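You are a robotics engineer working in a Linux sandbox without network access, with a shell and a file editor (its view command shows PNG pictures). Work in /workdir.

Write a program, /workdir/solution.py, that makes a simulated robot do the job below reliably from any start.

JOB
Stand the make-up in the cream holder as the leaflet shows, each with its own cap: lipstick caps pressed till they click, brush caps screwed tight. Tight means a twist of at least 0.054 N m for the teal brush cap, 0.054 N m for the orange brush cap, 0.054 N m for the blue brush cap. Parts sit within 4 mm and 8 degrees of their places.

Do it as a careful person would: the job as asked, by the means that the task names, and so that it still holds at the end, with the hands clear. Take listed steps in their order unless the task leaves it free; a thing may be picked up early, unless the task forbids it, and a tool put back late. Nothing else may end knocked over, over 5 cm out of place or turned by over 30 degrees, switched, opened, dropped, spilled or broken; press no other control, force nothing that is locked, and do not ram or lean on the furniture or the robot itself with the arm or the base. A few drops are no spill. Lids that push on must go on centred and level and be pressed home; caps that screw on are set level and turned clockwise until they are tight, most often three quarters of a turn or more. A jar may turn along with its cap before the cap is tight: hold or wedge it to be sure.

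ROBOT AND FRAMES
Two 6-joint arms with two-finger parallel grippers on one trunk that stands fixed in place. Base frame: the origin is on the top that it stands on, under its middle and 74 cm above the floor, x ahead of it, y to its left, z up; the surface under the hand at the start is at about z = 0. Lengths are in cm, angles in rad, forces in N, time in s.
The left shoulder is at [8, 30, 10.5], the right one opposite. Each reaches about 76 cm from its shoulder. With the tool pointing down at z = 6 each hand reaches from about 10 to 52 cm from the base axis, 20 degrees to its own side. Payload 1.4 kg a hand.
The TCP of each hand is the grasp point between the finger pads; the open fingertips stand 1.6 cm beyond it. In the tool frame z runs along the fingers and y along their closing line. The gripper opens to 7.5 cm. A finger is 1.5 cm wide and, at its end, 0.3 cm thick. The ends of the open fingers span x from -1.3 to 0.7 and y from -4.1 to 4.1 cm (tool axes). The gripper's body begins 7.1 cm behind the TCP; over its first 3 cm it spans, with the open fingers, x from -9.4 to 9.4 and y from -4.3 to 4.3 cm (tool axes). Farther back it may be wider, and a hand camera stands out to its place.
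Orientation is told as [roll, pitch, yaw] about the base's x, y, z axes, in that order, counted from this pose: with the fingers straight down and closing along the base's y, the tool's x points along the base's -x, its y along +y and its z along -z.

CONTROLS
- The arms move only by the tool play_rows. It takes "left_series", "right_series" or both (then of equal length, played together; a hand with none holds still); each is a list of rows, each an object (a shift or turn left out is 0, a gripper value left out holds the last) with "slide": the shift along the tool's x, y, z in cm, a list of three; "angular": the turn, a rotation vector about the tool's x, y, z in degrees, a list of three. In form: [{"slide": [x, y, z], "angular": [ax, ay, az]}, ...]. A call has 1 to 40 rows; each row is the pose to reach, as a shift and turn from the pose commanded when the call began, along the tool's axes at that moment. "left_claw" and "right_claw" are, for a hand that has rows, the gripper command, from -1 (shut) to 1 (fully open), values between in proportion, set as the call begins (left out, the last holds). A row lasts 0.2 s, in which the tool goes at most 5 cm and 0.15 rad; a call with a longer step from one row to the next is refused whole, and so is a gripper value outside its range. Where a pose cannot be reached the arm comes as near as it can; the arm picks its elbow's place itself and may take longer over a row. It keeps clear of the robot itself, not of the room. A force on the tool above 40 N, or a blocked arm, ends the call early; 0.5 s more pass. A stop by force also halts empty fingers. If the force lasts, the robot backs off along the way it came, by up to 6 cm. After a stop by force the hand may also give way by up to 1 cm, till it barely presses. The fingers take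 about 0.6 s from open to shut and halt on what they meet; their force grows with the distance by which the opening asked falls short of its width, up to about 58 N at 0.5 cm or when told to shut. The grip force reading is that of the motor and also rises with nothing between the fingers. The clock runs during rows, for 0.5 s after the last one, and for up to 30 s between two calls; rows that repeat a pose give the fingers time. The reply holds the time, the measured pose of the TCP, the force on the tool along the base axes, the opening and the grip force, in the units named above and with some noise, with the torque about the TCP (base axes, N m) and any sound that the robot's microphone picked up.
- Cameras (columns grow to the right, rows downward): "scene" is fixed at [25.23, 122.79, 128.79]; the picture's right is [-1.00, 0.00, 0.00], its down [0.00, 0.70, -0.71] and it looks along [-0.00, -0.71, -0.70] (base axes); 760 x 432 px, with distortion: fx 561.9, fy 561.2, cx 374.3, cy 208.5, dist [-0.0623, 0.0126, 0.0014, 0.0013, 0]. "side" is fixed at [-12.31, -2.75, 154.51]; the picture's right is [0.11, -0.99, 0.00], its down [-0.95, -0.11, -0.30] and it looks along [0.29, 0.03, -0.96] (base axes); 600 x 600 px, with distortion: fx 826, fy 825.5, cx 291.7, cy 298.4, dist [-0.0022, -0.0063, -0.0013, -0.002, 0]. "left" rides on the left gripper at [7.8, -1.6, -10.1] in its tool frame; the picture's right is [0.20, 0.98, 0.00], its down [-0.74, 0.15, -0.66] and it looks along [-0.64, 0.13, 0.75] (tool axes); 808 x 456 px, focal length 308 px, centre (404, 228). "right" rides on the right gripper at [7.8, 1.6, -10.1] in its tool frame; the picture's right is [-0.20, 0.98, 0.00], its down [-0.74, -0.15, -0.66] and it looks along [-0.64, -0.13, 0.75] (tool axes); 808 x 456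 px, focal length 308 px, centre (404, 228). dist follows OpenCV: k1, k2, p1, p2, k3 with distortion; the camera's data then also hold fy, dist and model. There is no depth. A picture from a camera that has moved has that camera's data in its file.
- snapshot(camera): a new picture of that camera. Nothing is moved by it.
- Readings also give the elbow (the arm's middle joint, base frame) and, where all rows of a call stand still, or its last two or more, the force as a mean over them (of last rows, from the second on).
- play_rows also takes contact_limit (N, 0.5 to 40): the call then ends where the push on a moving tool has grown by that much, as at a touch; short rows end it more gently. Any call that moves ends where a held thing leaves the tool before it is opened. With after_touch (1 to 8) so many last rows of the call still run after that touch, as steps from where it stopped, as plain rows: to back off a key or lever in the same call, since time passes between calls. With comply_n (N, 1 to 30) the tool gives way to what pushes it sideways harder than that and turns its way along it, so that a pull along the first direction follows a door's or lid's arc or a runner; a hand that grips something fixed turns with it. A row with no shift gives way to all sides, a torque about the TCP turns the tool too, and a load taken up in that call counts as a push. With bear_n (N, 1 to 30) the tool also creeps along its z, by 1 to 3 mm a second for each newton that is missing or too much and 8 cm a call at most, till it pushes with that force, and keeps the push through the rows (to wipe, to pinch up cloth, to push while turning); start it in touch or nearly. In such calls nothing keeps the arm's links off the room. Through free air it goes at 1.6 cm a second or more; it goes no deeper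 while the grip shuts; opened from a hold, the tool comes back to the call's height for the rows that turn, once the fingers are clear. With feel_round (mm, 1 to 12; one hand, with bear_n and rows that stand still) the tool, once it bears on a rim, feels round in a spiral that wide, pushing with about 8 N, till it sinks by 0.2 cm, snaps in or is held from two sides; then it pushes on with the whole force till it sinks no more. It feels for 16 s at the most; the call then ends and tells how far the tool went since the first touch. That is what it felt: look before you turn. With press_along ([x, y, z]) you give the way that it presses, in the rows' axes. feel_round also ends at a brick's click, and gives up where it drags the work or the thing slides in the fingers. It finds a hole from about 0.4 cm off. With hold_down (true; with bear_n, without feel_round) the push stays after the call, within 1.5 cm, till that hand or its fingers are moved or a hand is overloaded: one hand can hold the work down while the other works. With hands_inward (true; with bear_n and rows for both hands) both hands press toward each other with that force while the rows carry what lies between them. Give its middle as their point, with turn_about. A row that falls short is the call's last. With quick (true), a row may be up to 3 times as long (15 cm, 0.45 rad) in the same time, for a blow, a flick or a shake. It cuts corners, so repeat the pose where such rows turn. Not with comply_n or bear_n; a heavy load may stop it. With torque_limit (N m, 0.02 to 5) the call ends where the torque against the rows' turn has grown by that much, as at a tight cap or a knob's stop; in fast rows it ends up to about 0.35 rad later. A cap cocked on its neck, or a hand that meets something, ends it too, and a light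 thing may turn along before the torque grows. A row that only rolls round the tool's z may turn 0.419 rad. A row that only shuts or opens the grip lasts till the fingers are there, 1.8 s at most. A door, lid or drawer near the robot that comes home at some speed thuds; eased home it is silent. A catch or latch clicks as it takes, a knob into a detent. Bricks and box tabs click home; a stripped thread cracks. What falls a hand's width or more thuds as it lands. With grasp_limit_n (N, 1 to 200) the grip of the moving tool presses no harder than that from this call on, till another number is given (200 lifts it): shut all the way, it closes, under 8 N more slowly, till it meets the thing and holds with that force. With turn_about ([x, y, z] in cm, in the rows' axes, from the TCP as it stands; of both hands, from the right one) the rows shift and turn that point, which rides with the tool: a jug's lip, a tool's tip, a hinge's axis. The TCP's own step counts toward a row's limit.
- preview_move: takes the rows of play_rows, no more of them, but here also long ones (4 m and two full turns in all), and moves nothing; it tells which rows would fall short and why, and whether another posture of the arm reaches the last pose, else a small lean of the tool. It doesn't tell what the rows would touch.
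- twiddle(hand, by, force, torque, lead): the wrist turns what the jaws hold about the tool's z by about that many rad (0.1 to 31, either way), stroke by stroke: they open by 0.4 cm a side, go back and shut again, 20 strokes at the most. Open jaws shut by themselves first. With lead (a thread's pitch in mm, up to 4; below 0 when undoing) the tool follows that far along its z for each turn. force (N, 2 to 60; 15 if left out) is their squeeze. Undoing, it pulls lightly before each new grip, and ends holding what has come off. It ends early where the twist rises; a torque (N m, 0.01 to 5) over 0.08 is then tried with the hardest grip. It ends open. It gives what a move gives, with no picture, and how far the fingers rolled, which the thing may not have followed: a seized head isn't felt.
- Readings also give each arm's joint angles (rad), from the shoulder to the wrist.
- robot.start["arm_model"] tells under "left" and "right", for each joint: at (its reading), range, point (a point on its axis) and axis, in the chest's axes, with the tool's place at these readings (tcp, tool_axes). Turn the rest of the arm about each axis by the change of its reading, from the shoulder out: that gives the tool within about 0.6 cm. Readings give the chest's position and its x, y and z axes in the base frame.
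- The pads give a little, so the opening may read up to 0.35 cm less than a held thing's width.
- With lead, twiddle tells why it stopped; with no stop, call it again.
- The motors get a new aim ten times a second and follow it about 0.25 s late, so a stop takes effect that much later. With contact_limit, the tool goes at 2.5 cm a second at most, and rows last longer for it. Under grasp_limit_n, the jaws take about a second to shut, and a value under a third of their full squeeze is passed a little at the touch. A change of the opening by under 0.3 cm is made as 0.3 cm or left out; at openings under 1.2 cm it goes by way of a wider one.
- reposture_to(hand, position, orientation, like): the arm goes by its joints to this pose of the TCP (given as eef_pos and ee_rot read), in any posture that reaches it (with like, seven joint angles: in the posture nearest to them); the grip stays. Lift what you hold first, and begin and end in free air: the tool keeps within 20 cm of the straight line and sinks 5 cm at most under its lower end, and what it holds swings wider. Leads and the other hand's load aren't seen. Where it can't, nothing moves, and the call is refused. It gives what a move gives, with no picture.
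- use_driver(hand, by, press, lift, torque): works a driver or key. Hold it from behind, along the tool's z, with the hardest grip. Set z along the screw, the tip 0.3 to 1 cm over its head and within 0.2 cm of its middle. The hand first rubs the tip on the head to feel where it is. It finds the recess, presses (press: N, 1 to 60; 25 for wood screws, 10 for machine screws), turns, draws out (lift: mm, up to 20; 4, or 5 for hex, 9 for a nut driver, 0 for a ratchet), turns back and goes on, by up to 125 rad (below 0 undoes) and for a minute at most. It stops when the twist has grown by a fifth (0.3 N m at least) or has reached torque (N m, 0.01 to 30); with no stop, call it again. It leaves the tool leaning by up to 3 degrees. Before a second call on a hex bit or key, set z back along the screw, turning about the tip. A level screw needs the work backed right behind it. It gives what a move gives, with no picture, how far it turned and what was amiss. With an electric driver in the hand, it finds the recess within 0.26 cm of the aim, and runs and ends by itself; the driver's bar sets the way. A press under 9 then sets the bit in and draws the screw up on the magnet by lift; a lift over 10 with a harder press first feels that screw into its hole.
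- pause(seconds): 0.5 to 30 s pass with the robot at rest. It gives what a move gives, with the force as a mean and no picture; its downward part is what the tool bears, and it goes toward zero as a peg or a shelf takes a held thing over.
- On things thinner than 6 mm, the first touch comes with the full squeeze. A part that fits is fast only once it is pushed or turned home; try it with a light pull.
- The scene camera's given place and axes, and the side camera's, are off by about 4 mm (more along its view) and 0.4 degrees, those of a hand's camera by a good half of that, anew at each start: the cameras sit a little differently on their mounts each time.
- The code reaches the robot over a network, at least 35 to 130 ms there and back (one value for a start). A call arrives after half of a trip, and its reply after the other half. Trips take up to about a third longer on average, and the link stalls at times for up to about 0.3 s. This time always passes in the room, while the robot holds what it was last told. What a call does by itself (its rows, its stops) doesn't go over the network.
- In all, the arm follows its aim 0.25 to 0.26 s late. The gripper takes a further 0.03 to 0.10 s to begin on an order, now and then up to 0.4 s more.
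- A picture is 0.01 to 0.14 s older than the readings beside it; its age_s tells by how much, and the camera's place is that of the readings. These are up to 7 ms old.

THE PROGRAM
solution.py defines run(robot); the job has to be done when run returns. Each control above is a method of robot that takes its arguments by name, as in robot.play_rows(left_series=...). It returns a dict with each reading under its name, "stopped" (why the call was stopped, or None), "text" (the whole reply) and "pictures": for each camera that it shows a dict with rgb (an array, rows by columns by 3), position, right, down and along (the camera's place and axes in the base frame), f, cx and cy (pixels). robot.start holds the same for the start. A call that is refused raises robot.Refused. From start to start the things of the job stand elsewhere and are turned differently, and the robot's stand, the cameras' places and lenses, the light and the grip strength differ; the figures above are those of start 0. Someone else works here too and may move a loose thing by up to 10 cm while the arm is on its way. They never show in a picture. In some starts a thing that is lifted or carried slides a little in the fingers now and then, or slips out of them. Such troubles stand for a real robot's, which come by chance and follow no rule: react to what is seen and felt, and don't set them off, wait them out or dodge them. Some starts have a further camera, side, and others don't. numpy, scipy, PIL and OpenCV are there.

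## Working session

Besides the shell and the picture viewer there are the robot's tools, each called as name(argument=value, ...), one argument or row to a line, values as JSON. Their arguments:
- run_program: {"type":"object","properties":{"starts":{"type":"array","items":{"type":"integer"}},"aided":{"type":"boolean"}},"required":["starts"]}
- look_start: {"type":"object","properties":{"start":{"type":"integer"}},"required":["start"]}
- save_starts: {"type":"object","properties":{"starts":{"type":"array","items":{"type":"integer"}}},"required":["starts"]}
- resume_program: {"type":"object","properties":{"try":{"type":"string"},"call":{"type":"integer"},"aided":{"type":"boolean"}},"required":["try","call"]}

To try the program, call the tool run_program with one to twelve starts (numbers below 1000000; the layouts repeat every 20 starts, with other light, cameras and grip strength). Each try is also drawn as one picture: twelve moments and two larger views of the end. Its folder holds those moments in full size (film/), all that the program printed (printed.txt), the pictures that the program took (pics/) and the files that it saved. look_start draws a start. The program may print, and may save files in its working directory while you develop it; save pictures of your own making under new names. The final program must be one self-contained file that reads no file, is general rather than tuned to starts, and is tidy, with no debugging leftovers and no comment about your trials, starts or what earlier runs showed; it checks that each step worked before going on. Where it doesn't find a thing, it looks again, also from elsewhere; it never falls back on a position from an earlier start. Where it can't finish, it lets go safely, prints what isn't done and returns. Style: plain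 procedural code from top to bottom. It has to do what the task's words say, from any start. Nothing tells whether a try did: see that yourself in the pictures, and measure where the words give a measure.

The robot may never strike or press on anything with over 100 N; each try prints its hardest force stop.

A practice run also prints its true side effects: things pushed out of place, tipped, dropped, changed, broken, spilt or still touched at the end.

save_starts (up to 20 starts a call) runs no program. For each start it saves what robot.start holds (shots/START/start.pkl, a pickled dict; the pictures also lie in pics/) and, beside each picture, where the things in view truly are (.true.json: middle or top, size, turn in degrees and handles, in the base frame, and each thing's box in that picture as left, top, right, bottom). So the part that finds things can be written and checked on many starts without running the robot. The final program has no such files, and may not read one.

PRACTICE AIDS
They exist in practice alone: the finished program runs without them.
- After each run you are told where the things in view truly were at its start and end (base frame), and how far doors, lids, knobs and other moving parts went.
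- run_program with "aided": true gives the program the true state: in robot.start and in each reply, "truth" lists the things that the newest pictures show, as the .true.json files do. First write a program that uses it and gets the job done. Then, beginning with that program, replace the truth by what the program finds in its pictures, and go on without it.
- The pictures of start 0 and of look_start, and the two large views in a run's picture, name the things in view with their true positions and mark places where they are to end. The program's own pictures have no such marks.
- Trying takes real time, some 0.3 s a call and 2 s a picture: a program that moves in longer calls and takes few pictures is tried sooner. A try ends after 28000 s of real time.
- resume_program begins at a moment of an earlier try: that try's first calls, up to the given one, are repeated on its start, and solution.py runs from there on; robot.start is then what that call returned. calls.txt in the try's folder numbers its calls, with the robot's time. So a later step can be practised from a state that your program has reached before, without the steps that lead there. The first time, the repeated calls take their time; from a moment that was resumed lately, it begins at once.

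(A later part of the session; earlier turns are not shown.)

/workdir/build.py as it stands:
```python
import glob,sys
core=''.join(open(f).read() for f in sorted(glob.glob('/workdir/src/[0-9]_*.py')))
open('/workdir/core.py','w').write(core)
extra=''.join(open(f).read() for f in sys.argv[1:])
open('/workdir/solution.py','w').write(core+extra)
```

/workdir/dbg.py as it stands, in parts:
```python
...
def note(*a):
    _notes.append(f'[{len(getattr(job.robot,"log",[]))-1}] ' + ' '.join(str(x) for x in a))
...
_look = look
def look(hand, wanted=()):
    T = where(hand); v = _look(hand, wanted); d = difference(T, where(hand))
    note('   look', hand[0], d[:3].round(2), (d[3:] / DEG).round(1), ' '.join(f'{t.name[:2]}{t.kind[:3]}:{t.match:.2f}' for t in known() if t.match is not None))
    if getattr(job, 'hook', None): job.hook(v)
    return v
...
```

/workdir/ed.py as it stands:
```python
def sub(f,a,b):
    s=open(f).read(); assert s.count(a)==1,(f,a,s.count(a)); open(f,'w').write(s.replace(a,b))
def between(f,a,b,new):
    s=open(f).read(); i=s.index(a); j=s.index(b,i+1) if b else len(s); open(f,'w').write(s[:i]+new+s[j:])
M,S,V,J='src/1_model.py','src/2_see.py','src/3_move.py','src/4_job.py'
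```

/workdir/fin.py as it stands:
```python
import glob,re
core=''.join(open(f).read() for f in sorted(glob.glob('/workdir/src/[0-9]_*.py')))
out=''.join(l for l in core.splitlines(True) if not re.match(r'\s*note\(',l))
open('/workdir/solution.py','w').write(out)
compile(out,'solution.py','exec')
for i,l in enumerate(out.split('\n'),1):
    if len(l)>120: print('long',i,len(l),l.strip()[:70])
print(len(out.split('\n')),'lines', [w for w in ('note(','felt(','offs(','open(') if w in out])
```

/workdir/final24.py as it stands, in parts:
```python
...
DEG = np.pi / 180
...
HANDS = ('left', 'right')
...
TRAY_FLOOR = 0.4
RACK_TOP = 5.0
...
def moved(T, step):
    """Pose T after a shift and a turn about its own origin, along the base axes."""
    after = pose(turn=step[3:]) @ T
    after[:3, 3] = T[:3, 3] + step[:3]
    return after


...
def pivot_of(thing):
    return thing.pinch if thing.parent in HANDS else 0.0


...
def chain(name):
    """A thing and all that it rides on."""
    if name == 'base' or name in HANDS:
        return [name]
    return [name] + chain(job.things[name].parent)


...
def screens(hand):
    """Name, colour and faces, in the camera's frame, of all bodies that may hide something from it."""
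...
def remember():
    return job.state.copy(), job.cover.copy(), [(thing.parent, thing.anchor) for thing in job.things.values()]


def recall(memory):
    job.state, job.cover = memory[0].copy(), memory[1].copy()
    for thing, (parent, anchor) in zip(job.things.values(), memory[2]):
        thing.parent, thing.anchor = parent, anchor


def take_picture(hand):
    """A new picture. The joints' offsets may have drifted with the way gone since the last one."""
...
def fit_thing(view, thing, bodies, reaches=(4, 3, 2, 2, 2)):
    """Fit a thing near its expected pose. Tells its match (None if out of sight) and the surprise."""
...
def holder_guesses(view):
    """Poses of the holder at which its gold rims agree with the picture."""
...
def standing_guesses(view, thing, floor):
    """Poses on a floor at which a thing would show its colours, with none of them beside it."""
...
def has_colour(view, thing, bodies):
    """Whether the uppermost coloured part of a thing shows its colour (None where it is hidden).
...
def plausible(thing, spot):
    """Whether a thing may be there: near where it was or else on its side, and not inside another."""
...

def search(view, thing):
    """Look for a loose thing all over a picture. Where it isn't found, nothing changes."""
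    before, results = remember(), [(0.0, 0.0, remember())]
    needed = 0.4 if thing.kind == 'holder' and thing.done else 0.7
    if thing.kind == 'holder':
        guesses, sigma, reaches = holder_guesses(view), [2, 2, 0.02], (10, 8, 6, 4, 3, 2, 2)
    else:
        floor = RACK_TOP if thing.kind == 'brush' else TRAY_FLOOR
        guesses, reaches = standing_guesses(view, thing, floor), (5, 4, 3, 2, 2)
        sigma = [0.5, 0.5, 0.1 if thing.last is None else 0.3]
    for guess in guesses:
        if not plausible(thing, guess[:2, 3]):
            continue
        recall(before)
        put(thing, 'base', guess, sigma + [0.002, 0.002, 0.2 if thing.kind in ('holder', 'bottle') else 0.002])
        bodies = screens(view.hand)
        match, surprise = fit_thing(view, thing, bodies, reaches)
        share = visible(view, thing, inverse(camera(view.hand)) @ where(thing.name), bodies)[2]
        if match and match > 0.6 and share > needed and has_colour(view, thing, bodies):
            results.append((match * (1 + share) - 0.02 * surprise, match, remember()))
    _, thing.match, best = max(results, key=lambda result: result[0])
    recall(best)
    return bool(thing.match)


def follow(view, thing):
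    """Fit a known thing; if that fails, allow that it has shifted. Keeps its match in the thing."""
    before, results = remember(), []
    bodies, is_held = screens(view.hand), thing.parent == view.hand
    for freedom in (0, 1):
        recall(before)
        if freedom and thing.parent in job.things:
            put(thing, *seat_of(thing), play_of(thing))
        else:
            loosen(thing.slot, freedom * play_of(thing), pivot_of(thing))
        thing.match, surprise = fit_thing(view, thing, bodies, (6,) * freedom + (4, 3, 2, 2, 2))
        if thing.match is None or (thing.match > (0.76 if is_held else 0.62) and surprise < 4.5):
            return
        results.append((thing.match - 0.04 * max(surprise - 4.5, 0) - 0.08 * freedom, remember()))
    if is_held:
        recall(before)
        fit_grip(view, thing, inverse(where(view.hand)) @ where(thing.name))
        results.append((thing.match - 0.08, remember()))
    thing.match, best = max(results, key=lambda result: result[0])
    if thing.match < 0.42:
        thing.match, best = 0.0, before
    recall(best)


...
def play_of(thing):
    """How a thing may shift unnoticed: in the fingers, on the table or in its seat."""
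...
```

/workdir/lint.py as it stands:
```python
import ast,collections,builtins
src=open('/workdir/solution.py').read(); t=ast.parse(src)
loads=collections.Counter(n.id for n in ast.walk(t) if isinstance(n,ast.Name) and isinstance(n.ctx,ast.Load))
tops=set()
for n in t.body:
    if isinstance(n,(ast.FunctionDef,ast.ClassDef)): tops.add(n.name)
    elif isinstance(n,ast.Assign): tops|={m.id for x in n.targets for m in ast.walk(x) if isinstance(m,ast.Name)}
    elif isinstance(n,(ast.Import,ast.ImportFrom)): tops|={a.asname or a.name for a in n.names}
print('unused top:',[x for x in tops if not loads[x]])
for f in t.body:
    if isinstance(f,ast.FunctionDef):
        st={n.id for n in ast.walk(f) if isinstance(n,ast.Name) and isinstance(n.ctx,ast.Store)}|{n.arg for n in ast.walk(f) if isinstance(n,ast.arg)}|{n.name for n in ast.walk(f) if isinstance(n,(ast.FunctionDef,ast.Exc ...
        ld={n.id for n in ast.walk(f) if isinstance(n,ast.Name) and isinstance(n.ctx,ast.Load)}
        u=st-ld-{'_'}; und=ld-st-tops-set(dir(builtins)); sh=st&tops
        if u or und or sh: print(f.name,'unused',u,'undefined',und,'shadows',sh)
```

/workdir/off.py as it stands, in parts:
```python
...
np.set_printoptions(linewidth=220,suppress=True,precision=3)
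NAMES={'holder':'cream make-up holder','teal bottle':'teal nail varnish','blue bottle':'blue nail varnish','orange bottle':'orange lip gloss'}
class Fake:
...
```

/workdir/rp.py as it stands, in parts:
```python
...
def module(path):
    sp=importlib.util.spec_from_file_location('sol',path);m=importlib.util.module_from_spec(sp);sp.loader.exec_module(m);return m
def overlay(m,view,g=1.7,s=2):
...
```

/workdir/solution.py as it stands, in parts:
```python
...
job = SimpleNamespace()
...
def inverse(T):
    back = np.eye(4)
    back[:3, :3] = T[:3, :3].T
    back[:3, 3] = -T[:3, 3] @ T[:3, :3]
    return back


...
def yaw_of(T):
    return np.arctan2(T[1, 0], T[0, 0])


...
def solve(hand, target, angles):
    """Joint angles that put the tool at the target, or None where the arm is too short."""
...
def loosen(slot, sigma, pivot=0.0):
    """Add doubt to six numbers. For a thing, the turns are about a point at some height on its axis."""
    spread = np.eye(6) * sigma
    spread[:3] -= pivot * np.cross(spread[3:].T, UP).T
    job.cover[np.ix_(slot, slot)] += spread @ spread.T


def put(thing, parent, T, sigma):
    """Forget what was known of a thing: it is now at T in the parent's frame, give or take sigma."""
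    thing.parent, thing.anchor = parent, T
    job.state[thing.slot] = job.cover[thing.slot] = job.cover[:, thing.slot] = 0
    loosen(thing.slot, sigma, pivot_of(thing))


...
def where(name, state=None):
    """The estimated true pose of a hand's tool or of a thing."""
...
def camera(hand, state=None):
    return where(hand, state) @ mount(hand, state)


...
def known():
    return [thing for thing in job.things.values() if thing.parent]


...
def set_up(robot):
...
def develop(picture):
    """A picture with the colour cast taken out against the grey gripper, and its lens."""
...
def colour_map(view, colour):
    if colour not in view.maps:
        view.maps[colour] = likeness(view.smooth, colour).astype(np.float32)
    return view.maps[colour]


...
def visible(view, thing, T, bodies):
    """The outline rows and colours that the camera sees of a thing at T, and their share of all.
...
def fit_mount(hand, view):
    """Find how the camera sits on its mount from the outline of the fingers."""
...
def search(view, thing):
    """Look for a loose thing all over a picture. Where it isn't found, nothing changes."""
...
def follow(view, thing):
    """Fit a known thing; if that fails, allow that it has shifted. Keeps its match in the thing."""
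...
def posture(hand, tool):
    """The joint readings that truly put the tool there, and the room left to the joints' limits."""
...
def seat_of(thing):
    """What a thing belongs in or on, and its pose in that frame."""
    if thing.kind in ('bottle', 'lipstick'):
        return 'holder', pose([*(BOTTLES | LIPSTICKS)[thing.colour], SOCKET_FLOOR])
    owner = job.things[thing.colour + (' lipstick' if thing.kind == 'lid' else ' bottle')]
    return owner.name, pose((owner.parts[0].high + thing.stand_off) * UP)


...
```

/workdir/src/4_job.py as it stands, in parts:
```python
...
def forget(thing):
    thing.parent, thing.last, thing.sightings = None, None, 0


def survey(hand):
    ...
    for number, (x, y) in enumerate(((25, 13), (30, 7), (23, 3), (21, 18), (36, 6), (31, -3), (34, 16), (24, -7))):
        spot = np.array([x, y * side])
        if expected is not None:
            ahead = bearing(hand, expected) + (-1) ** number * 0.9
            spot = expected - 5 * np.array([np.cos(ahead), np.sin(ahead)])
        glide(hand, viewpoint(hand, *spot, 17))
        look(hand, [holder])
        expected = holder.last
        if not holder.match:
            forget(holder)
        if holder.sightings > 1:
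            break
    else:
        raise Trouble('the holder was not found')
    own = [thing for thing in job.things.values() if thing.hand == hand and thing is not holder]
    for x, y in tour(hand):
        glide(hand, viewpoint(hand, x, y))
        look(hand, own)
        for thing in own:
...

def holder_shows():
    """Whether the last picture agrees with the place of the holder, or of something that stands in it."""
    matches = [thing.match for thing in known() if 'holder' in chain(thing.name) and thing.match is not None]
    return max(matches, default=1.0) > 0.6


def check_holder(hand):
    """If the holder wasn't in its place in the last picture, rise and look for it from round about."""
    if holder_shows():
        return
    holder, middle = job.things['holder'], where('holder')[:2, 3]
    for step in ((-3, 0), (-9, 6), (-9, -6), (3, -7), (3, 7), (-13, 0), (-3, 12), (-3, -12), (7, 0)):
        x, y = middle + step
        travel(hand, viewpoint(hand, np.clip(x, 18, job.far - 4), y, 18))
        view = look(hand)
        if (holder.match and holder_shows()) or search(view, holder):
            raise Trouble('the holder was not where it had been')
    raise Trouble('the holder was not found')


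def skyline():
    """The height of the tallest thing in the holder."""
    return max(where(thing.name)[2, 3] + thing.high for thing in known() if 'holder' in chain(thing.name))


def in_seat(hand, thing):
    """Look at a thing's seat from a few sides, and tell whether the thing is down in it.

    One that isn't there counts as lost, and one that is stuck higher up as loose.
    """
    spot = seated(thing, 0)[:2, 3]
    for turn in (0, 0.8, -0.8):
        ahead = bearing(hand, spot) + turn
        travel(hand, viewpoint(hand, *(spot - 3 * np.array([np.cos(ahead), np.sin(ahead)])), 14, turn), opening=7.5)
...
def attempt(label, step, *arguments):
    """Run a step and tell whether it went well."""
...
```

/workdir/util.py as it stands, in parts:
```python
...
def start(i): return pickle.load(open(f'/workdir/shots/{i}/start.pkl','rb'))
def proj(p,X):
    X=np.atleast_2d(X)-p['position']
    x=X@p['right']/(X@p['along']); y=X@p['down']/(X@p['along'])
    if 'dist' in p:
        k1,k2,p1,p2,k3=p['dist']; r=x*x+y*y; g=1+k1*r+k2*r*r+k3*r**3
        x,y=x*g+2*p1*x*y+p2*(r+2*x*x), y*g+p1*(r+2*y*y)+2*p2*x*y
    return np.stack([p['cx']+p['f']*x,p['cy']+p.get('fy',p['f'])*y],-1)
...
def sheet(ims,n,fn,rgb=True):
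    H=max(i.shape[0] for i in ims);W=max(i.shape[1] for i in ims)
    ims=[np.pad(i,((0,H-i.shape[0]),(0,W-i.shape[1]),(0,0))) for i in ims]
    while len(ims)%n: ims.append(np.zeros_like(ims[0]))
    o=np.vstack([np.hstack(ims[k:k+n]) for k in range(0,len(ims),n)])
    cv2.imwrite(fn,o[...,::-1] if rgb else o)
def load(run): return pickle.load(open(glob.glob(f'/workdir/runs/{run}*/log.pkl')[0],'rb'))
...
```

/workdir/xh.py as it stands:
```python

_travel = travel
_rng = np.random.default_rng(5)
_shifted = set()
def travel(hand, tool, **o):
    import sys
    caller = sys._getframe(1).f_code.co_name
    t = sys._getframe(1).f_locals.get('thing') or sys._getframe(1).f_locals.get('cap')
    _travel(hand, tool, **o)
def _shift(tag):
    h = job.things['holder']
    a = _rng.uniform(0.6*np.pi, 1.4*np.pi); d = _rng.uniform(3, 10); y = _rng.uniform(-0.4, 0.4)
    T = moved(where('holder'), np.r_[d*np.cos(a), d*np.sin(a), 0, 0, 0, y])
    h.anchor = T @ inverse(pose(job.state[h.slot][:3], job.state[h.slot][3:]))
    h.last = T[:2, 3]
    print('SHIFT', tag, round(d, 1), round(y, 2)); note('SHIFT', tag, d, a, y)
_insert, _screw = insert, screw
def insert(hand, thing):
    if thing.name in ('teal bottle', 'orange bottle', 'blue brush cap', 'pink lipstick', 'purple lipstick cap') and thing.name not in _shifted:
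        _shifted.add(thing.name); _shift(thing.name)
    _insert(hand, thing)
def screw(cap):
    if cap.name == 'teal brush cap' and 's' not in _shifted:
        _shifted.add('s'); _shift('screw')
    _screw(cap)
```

View /workdir/v/a.png

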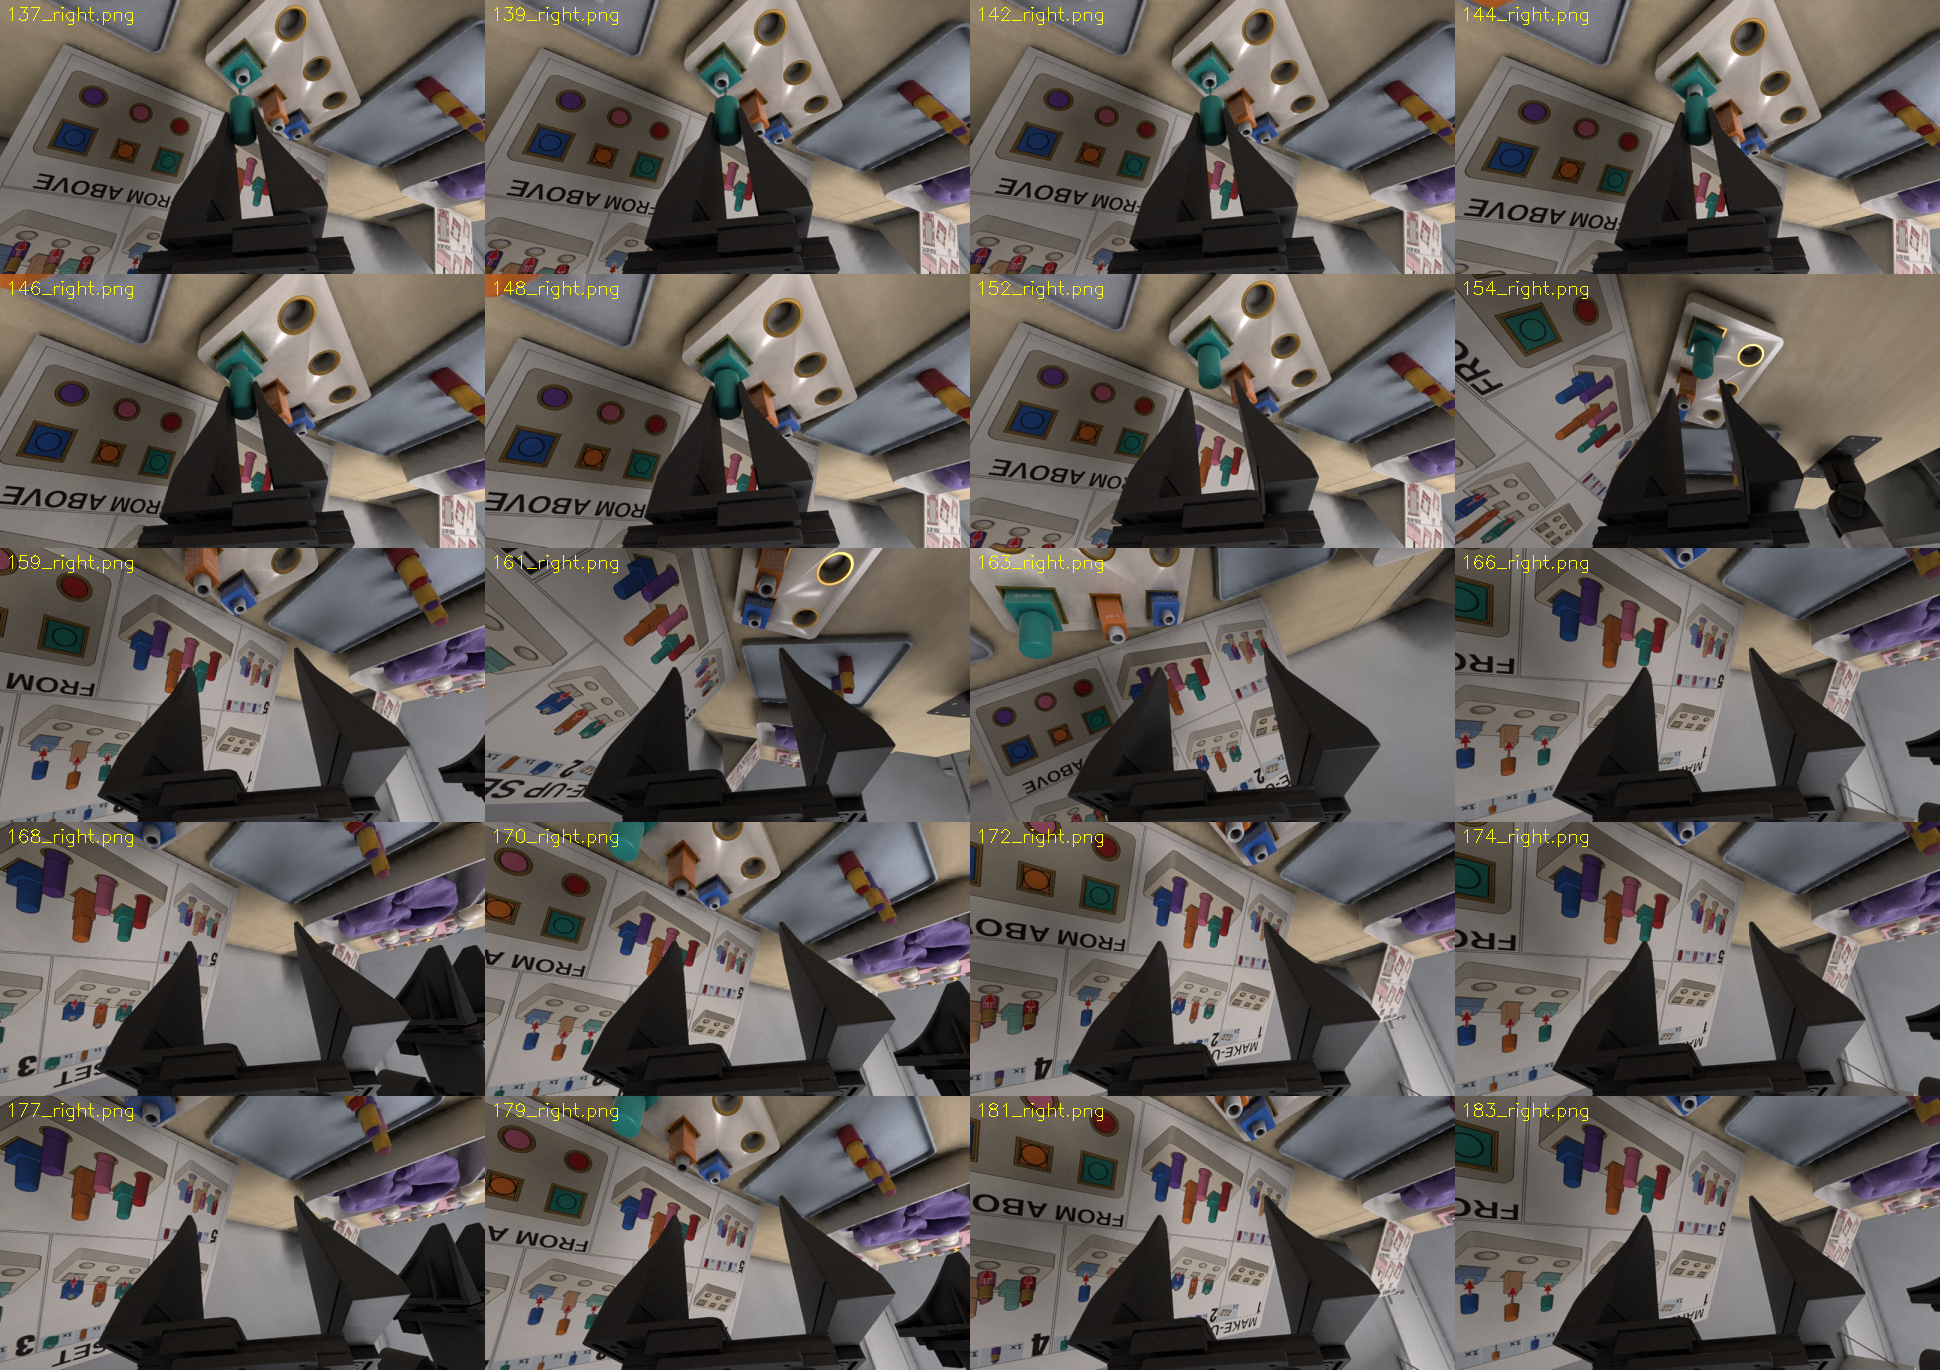

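```bash
cd /workdir && python build.py dbg.py && cat > t27.py <<'EOF'
import json,cv2,numpy as np,types
from rp import module,overlay
from util import start,sheet
m=module('solution.py'); np.set_printoptions(precision=2,suppress=True)
R=types.SimpleNamespace(start=start(19)); m.set_up(R)
def pic(n):
    d=json.load(open(f'runs/024_start2319/pics/{n}_right.json')); d['rgb']=cv2.imread(f'runs/024_start2319/pics/{n}_right.png')[:,:,::-1]; return d
m.fit_mount('right',m.develop(pic('000')))
ims=[]
for n in ('152','154'):
    d=pic(n); C=np.eye(4); C[:3,:3]=np.c_[d['right'],d['down'],d['along']]; C[:3,3]=d['position']
    u,_,vt=np.linalg.svd(C[:3,:3]); C[:3,:3]=u@vt
    a=m.job.arms['right']; tool=C@m.inverse(a.mount); old=a.angles
    a.angles=m.posture('right',tool)[0]+m.job.state[a.slot]; a.angles=m.solve('right',tool,a.angles); a.opening=3.3
    v=m.develop(d); v.hand='right'; h=m.job.things['holder']
    if n=='152':
        print(m.search(v,h), h.match, m.where('holder')[:3,3], m.yaw_of(m.where('holder'))/m.DEG)
        for t in ('teal bottle','orange bottle','blue bottle','teal brush cap'): m.put(m.job.things[t],*m.seat_of(m.job.things[t]),m.STANDING)
    else:
        way=abs(a.angles-old); m.loosen(a.slot, m.DEG * (0.03 + 0.08 * np.tanh(way / 0.01) + 0.35 * np.tanh(np.linalg.norm(way))))
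    for t in m.known(): m.follow(v,t); print(n,t.name,t.match)
    ims.append(overlay(m,v,s=3)[:760,800:1900] if n=='152' else overlay(m,v,s=3)[:760,950:1750])
    if n=='154':
        ims.append(cv2.resize(np.dstack([np.clip(m.colour_map(v,'gold')*250,0,255).astype('uint8')]*3),None,fx=3,fy=3)[:760,950:1750])
cv2.imwrite('v/a.png',np.hstack(ims[1:])[:,:,::-1])
EOF
python t27.py; python fin.py
```

```text
True 0.8185328185328186 [35.92  7.67 -0.  ] -107.91227807612168
152 holder 1.0
152 teal bottle 0.0
152 teal brush cap None
152 blue bottle 0.0
152 orange bottle 0.9016393442622951
154 holder 0.8324607329842932
154 teal bottle None
154 teal brush cap None
154 blue bottle 0.0
154 orange bottle 0.7681159420289855
1465 lines []
```

View /workdir/v/a.png

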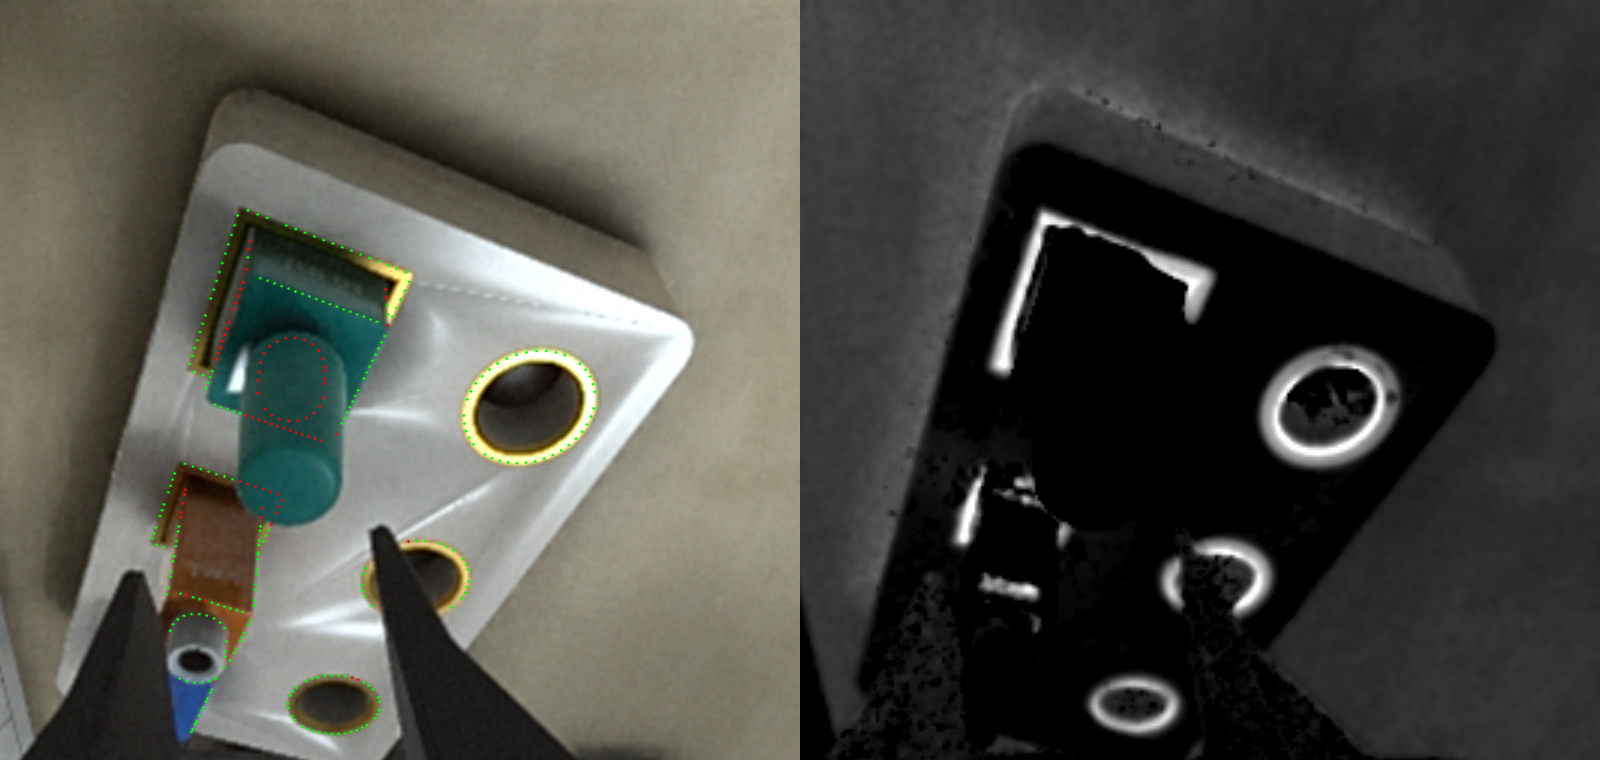

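```bash
cd /workdir && python build.py dbg.py && cat > t28.py <<'EOF'
import json,cv2,numpy as np,types,glob,sys
from rp import module,overlay
from util import start,sheet
m=module('solution.py'); np.set_printoptions(precision=2,suppress=True)
def pic(f):
    d=json.load(open(f[:-3]+'json')); d['rgb']=cv2.imread(f)[:,:,::-1]; return d
ft=m.fit_thing
def spy(v,t,b,r=(4,3,2,2,2)):
    o=ft(v,t,b,r); T=m.where(t.name)
    print('    guess',T[:2,3],round(m.yaw_of(T)/m.DEG),'match',o[0] and round(o[0],2),'share',round(m.visible(v,t,m.inverse(m.camera(v.hand))@T,b)[2],2)); return o
m.fit_thing=spy
ims=[]
for f in sorted(glob.glob('runs/024_start2319/pics/*.png'))[4:14]:
    hand='left' if 'left' in f else 'right'
    m.set_up(types.SimpleNamespace(start=start(19)))
    m.fit_mount(hand,m.develop(pic(f'runs/024_start2319/pics/000_{hand}.png')))
    d=pic(f); C=np.eye(4); C[:3,:3]=np.c_[d['right'],d['down'],d['along']]; C[:3,3]=d['position']
    u,_,vt=np.linalg.svd(C[:3,:3]); C[:3,:3]=u@vt
    a=m.job.arms[hand]; tool=C@m.inverse(a.mount); a.angles=m.posture(hand,tool)[0]
    v=m.develop(d); v.hand=hand; h=m.job.things['holder']
    print(f[-14:]); print('  ->',m.search(v,h))
    o=overlay(m,v,s=.6); cv2.putText(o,f[-13:],(5,20),0,.6,(255,255,0),1); ims.append(o)
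sheet(ims,4,'v/a.png')
EOF
python t28.py; python fin.py
```

```text
/002_right.png
    guess [36.74  7.88] -108 match 0.96 share 0.53
    guess [33.57  6.43] 162 match 0.65 share 0.55
    guess [42.16  6.37] 72 match 0.62 share 0.89
    guess [31.91  1.82] -20 match 0.32 share 0.75
  -> True
/005_right.png
    guess [36.03  8.64] -107 match 1.0 share 0.46
    guess [34.59 12.23] -17 match 0.64 share 0.53
    guess [36.41 18.52] 162 match 0.27 share 0.83
    guess [50.65 -3.23] -97 match 0.34 share 0.81
  -> False
/007_right.png
    guess [36.73  7.75] -108 match 1.0 share 1.0
    guess [33.41  6.16] 162 match 0.54 share 0.95
    guess [35.27 11.46] -18 match 0.53 share 1.0
    guess [39.04 10.02] 77 match 0.24 share 1.0
  -> True
/009_right.png
    guess [37.03  7.64] -109 match 1.0 share 0.88
    guess [33.83  6.13] 161 match 0.5 share 0.93
    guess [35.49 11.31] -18 match 0.55 share 0.95
    guess [38.83  9.7 ] 76 match 0.3 share 0.97
  -> True
/012_right.png
    guess [38.    9.75] -110 match None share 0.16
    guess [34.75  8.25] 160 match 0.0 share 0.5
    guess [32.75  3.75] -25 match 0.0 share 0.66
    guess [40. -2.] 120 match 0.0 share 0.88
  -> False
/014_right.png
    guess [36.5   7.85] -108 match 0.98 share 1.0
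    guess [33.2   6.28] 162 match 0.72 share 0.73
    guess [34.9  11.42] -18 match 0.83 share 0.63
    guess [36.74  9.73] 66 match 0.34 share 1.0
  -> True
s/018_left.png
    guess [37.82  7.52] -109 match 1.0 share 0.6
    guess [42.63  5.93] 71 match 0.62 share 1.0
    guess [42.95  2.93] 162 match 0.28 share 1.0
    guess [36.01 11.  ] -19 match 0.82 share 0.35
  -> True
s/021_left.png
    guess [36.81  8.16] -109 match 1.0 share 0.36
    guess [41.98  6.33] 71 match 0.5 share 0.75
    guess [42.6   3.32] 162 match 0.28 share 0.85
    guess [45.62  7.73] -16 match 0.27 share 0.87
  -> False
s/023_left.png
    guess [37.19  7.34] -109 match 1.0 share 0.8
    guess [35.38 10.8 ] -19 match 0.74 share 0.57
    guess [42.19  5.7 ] 71 match 0.62 share 1.0
    guess [33.59  5.73] 161 match 0.87 share 0.42
  -> True
s/026_left.png
    guess [37.1   7.14] -109 match 1.0 share 0.96
    guess [35.12 10.69] -18 match 0.6 share 0.84
    guess [33.49  5.43] 161 match 0.81 share 0.62
    guess [42.12  5.45] 71 match 0.63 share 1.0
  -> True
1465 lines []
```

View /workdir/v/a.png

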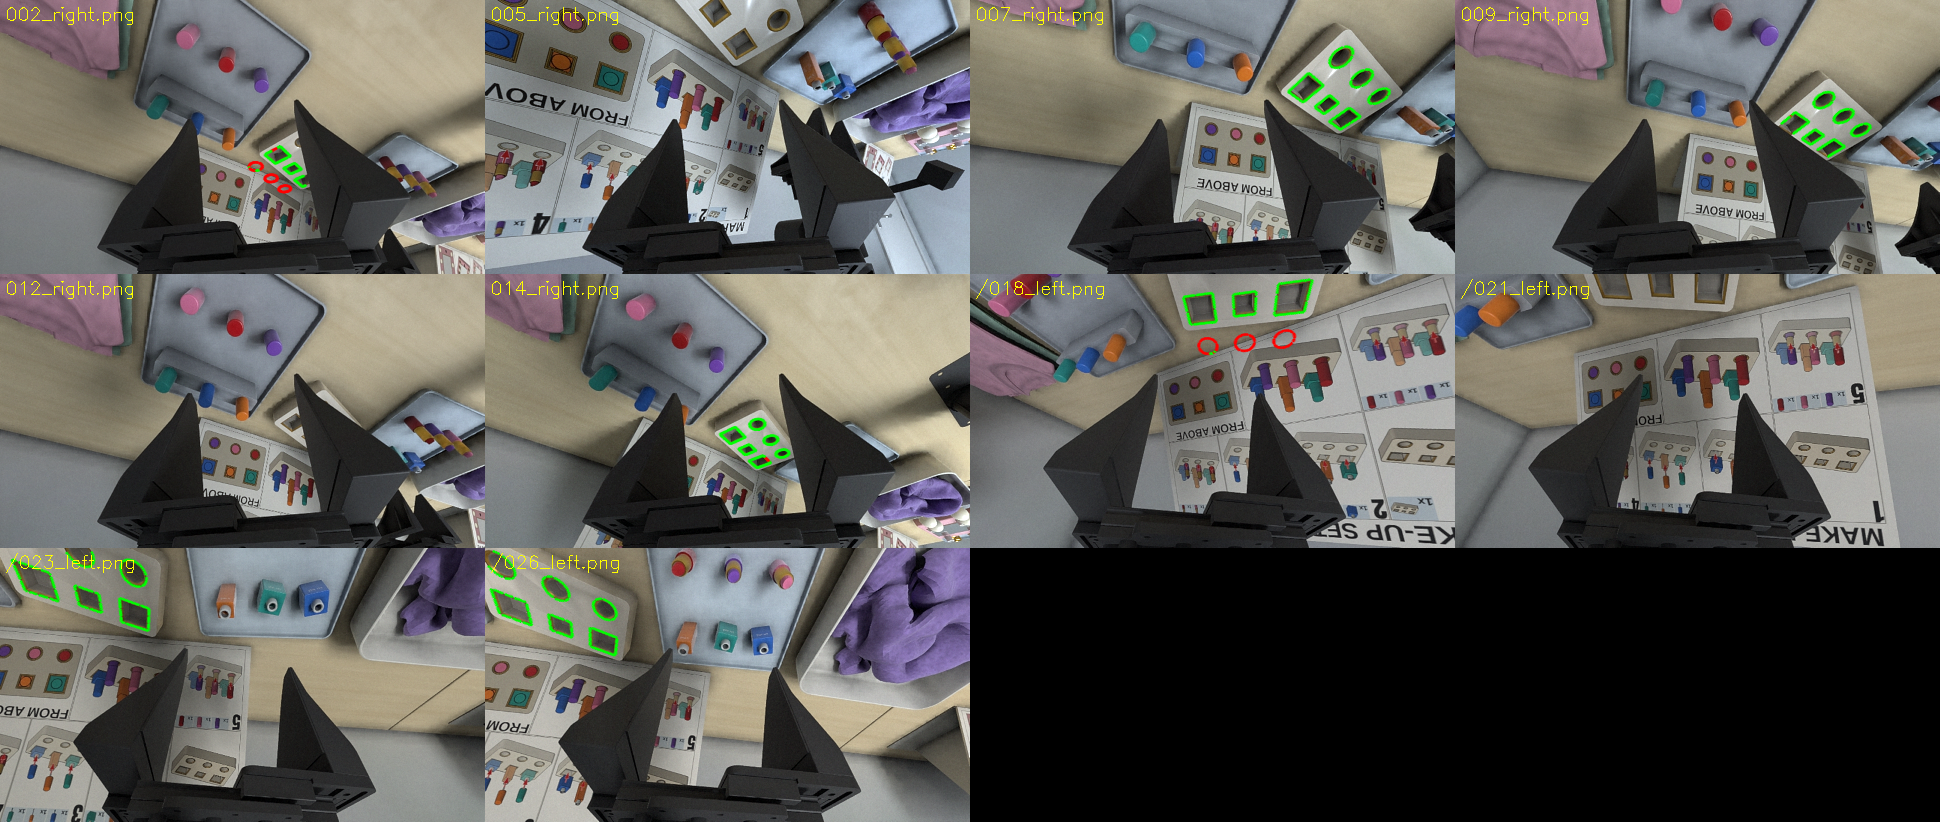

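```bash
cd /workdir && cat > t29.py <<'EOF'
import glob,re,numpy as np
surv=[];early=[];late=[]
for f in glob.glob('runs/02[013]*/notes.txt')+glob.glob('runs/019*/notes.txt'):
    n=0
    for l in open(f):
        if ' grasp ' in l: n+=1
        mm=re.search(r'hohol:([\d.]+)',l)
        if mm: (surv if n==0 else early if n==1 else late).append((float(mm.group(1)),f[5:17],l[:6]))
for name,a in (('survey',surv),('first bottle',early),('later',late)):
    v=np.array([x[0] for x in a]); print(name,len(v),np.percentile(v,[0,1,2,5,10,25,50]).round(2),sorted(a)[:8])
EOF
python t29.py; grep -h -A2 SHIFT runs/023*/notes.txt | grep look | sed 's/.*\] hohol/hohol/' | cut -c1-120
```

```text
survey 210 [0.9  0.91 0.92 0.95 0.96 0.99 1.  ] [(0.9, '021_start47/', '[35]  '), (0.91, '021_start47/', '[33]  '), (0.91, '023_start7/n', '[33]  '), (0.92, '021_start47/', '[23]  '), (0.92, '023_start7/n', '[35]  '), (0.93, '020_start8/n', '[23]  '), (0.94, '020_start346', '[23]  '), (0.94, '020_start44/', '[21]  ')]
first bottle 161 [0.89 0.92 0.93 0.94 0.96 0.98 0.99] [(0.89, '021_start194', '[31]  '), (0.91, '021_start130', '[25]  '), (0.92, '020_start13/', '[29]  '), (0.93, '020_start13/', '[27]  '), (0.93, '021_start130', '[43]  '), (0.93, '021_start194', '[35]  '), (0.94, '020_start8/n', '[41]  '), (0.94, '021_start151', '[61]  ')]
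later 2756 [0.   0.65 0.69 0.78 0.85 0.91 0.95] [(0.0, '021_start172', '[481] '), (0.0, '021_start172', '[483] '), (0.0, '021_start172', '[485] '), (0.0, '021_start172', '[487] '), (0.0, '021_start172', '[491] '), (0.0, '021_start172', '[508] '), (0.0, '021_start172', '[510] '), (0.0, '021_start172', '[512] ')]
hohol:0.99 tebot:0.86 tebru:1.00 orbot:0.93 relid:1.00 pilid:0.88 pulid:0.89
hohol:1.00 tebot:0.87 tebru:1.00 blbru:1.00 orbot:0.92 orbru:1.00 relid:0.76 pulid:0.73
hohol:1.00 tebot:0.99 tebru:0.98 blbru:1.00 orbot:0.88 orbru:1.00 relid:0.88 pilid:0.81 pulid:0.96
hohol:0.99 tebot:1.00 tebru:1.00 blbru:1.00 orbot:0.88 orbru:1.00 relid:0.77 pulid:0.93
hohol:0.98 tebot:0.95 tebru:0.79 blbot:0.95 orbot:0.71 relip:0.85 pilip:0.91 pulip:0.79
[251]    look r [-0.07  0.1  -0.01] [0.  0.1 0.1] blbot:0.00 blbru:1.00 orbot:0.00 orbru:0.81
hohol:0.90 tebot:0.93 tebru:1.00 blbru:0.90 orbot:0.90 orbru:0.98 relip:0.99 pilip:0.85 pulip:0.72
hohol:0.89 tebot:0.95 tebru:0.92 blbru:1.00 orbot:0.94 orbru:0.88 relip:0.89 relid:1.00 pilip:0.94 pilid:1.00 pulid:1.00
hohol:0.97 blbot:0.98 blbru:0.88 orbot:0.87 orbru:0.76 relid:0.84 pilip:0.94 pilid:0.96 pulid:0.96
hohol:0.95 tebot:0.93 tebru:0.79 blbot:0.94 blbru:0.97 orbot:0.86 orbru:1.00 relid:0.75 pilid:0.85 pulip:0.68 pulid:1.00
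hohol:0.94 tebot:0.97 tebru:0.88 blbot:0.88 blbru:0.94 orbot:0.74 orbru:0.96 pilid:0.95 pulip:0.72 pulid:0.97
hohol:1.00 tebot:0.86 relid:0.75 pilid:1.00 pulid:0.80
hohol:1.00 tebot:0.73 blbru:1.00
hohol:0.86 tebot:0.92 blbot:0.94 orbot:0.84 orbru:1.00
hohol:0.99 tebot:0.95 blbot:0.96 orbot:0.82 relid:0.86 pilid:1.00 pulid:0.86
hohol:0.00 tebot:0.00 tebru:0.00 blbot:0.00 orbot:0.00 relip:1.00
hohol:0.95 blbot:0.90 blbru:1.00 orbot:0.84 orbru:0.89 relip:0.88 pulip:0.83
hohol:0.88 blbot:0.97 blbru:1.00 orbot:0.95 relip:0.91 pilip:0.88 pulip:0.84
hohol:0.90 tebot:0.94 tebru:0.45 blbot:0.94 blbru:0.78 orbot:0.81 orbru:0.74 relip:0.00 relid:0.79 pilip:0.83 pilid:0.98
hohol:0.99 blbot:0.87 blbru:0.68 orbru:0.71 relip:0.72 relid:0.64 pilip:0.83 pilid:1.00 pulid:0.86
hohol:0.93 blbot:0.98 blbru:1.00 orbot:0.69 orbru:0.89 relid:0.79 pilid:0.87 pulip:0.67 pulid:1.00
hohol:0.94 blbot:0.95 blbru:1.00 orbot:0.71 orbru:0.87 pilid:0.79 pulip:0.72 pulid:1.00
```

```bash
cd /workdir && grep -c 'hohol:0.00' runs/02[01]*/notes.txt runs/019*/notes.txt | grep -v ':0$'; grep -B2 -A1 'hohol:0.00' runs/021_start172/notes.txt | cut -c1-200 | head -24
```

```text
runs/021_start172/notes.txt:9
runs/021_start236/notes.txt:2
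[479] seated 0.9404761904761905 [0.02 0.   0.19] lean 0.0
[479] grasp pink lipstick [  0.5 -32.1  20. ]
[481]    look l [ 0.14 -0.09 -0.01] [-0.4 -0.5  0.1] hohol:0.00 tebot:0.75 tebru:0.91 blbot:0.80 orbot:0.94 orbru:0.96 relip:0.89 relid:1.00 pilip:0.92 pilid:0.89 pulip:0.82 pulid:1.00
[483]    look l [ 0.04 -0.02  0.02] [ 0.  -0.1 -0. ] hohol:0.00 tebot:0.76 tebru:0.87 orbot:0.92 orbru:1.00 relip:0.94 relid:0.96 pilip:0.87 pilid:0.89 pulip:0.79 pulid:1.00
[483] steer [-0.09 -0.04 -0.08] 0.3
[485]    look l [ 0.06 -0.04  0.06] [ 0. -0. -0.] hohol:0.00 tebot:0.82 tebru:0.91 orbot:0.95 relip:0.95 relid:0.93 pilip:0.78 pilid:0.82 pulip:0.73 pulid:0.95
[485] steer [-0.22  0.02 -0.18] 0.5
[487]    look l [-0.04 -0.07 -0.01] [-0.   0.1 -0.2] hohol:0.00 tebot:0.82 tebru:0.91 relip:0.95 relid:0.92 pilip:0.74 pilid:0.84 pulip:0.78 pulid:0.88
[487] steer [0.13 0.04 0.2 ] 0.3
[488] grip F[-0.3, 0.7, -0.4] M[0.02, -0.04, 0.0] w1.53 g19.2
[489] regrip 0.8888888888888888 [-0.   -0.    0.11]
[491]    look l [-0.    0.04 -0.04] [-0.   0.1  0. ] hohol:0.00 tebot:0.78 tebru:0.89 blbot:0.84 orbot:0.98 relip:0.99 relid:0.95 pilip:0.87 pilid:0.89 pulip:0.62 pulid:1.00
[493]    look l [-0.03  0.26 -0.18] [0.7 0.3 0.1] hohol:0.98 blbot:0.82 blbru:0.87 orbot:0.66 orbru:0.85 relip:0.85 relid:1.00 pilip:0.89 pilid:0.90 pulid:0.82
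--
[506] seated 0.8192771084337349 [-0.02 -0.02  0.24] lean 0.4
[506] grasp purple lipstick [  1.  -26.6  28. ]
[508]    look l [-0.1  -0.03  0.05] [-0.6 -0.3 -0.1] hohol:0.00 tebot:0.88 tebru:1.00 blbot:0.85 blbru:1.00 orbot:0.95 orbru:0.98 relip:0.93 relid:1.00 pilip:0.82 pilid:1.00 pulip:0.68 pulid:0.93
[510]    look l [ 0.06 -0.01  0.03] [-0.  -0.   0.1] hohol:0.00 tebot:0.92 tebru:0.96 orbot:0.92 orbru:0.98 relip:0.88 relid:1.00 pilip:0.67 pilid:1.00 pulip:0.66 pulid:0.95
[510] steer [-0.15  0.11 -0.17] 0.3
[512] WRONG COLOUR purple lipstick
[512]    look l [ 0.03 -0.04  0.01] [-0.  0. -0.] hohol:0.00 tebot:0.98 tebru:0.91 orbot:0.96 relip:0.93 relid:0.97 pilid:0.99 pulip:0.00 pulid:0.87
[512] steer [-0.09 -0.03 -0.12] 0.5
[513] grip F[-0.6, -0.7, 0.5] M[0.0, -0.03, 0.02] w1.53 g18.7
[514] regrip 0.9285714285714286 [-0.22 -0.01  0.25]grep: runs/019*/notes.txt: No such file or directory
```

```bash
cd /workdir && cat > /tmp/e6.py <<'EOF'
import sys; sys.path.insert(0,'/workdir')
from ed import *
between(J,'def holder_shows():','def check_holder','')
sub(J,'''        view = look(hand)
        if (holder.match and holder_shows()) or search(view, holder):
''','''        look(hand)
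        if holder.match and holder_shows():
''')
sub(J,'''        if not holder.match:
            forget(holder)
''','''        if not (holder.match and holder_shows()):
            forget(holder)
''')
between(S,'def search(view, thing):','def follow(view','''def search(view, thing):
    """Look for a loose thing all over a picture. Where it isn't found, nothing changes.

    Some of the holder's sockets also fit when it is turned the wrong way, so it has to match better.
    """
    before, results = remember(), [(0.0, 0.0, remember())]
    if thing.kind == 'holder':
        guesses, reaches = holder_guesses(view), (10, 8, 6, 4, 3, 2, 2)
        sigma, least_match, least_share = [2, 2, 0.02], 0.85, 0.5 if thing.done else 0.7
    else:
        floor = RACK_TOP if thing.kind == 'brush' else TRAY_FLOOR
        guesses, reaches = standing_guesses(view, thing, floor), (5, 4, 3, 2, 2)
        sigma, least_match, least_share = [0.5, 0.5, 0.1 if thing.last is None else 0.3], 0.6, 0.7
    for guess in guesses:
        if not plausible(thing, guess[:2, 3]):
            continue
        recall(before)
        put(thing, 'base', guess, sigma + [0.002, 0.002, 0.2 if thing.kind in ('holder', 'bottle') else 0.002])
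        bodies = screens(view.hand)
        match, surprise = fit_thing(view, thing, bodies, reaches)
        share = visible(view, thing, inverse(camera(view.hand)) @ where(thing.name), bodies)[2]
        if match and match > least_match and share > least_share and has_colour(view, thing, bodies):
            results.append((match * (1 + share) - 0.02 * surprise, match, remember()))
    _, thing.match, best = max(results, key=lambda result: result[0])
    recall(best)
    return bool(thing.match)


''')
between(S,'def look(hand, wanted=()):',None,'''def holder_shows():
    """Whether the last picture agrees with the place of the holder, or of something that stands in it."""
    matches = [thing.match for thing in known() if 'holder' in chain(thing.name) and thing.match is not None]
    return max(matches, default=1.0) > 0.75


def look(hand, wanted=()):
    """Take a picture and fit all things to it. Loose things that aren't in their places, and
    wanted ones that aren't known yet, are searched for."""
    view = take_picture(hand)
    eye, holder = camera(hand)[:3, 3], job.things['holder']
    for thing in sorted(known(), key=lambda thing: (thing is not holder,
                                                    np.linalg.norm(where(thing.name)[:3, 3] - eye))):
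        loosen(thing.slot, 0.02 * play_of(thing), pivot_of(thing))
        follow(view, thing)
        if thing.parent != 'base' or thing is holder:
            continue
        if thing.match and has_colour(view, thing, screens(hand)) is False:
            note('WRONG COLOUR', thing.name)
            thing.match = 0.0
        if thing.match == 0 and search(view, thing):
            print(f'The {thing.name} has been moved.')
    if not holder_shows() and search(view, holder):
        print('The holder has been moved.')
    for thing in wanted:
        if not thing.parent:
            search(view, thing)
    for thing in known():
        if thing.match:
            thing.sightings += 1
            thing.last = where(thing.name)[:2, 3]
    return view
''')
EOF
python /tmp/e6.py; python fin.py; python lint.py
cat > xs.py <<'EOF'

def run(robot):
    set_up(robot)
    for hand in HANDS:
        fit_mount(hand, develop(robot.start['pictures'][hand]))
    for hand in ('right', 'left'):
        any(attempt('survey', survey, hand) for _ in range(2))
        T = where('holder'); print(hand, T[:2, 3].round(1), round(yaw_of(T) / DEG), len(job.robot.log), end=' | ')
    print([t.name for t in job.things.values() if t.sightings < 2])
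EOF
python build.py xh.py dbg.py
```

```text
1472 lines []
unused top: ['run']
```

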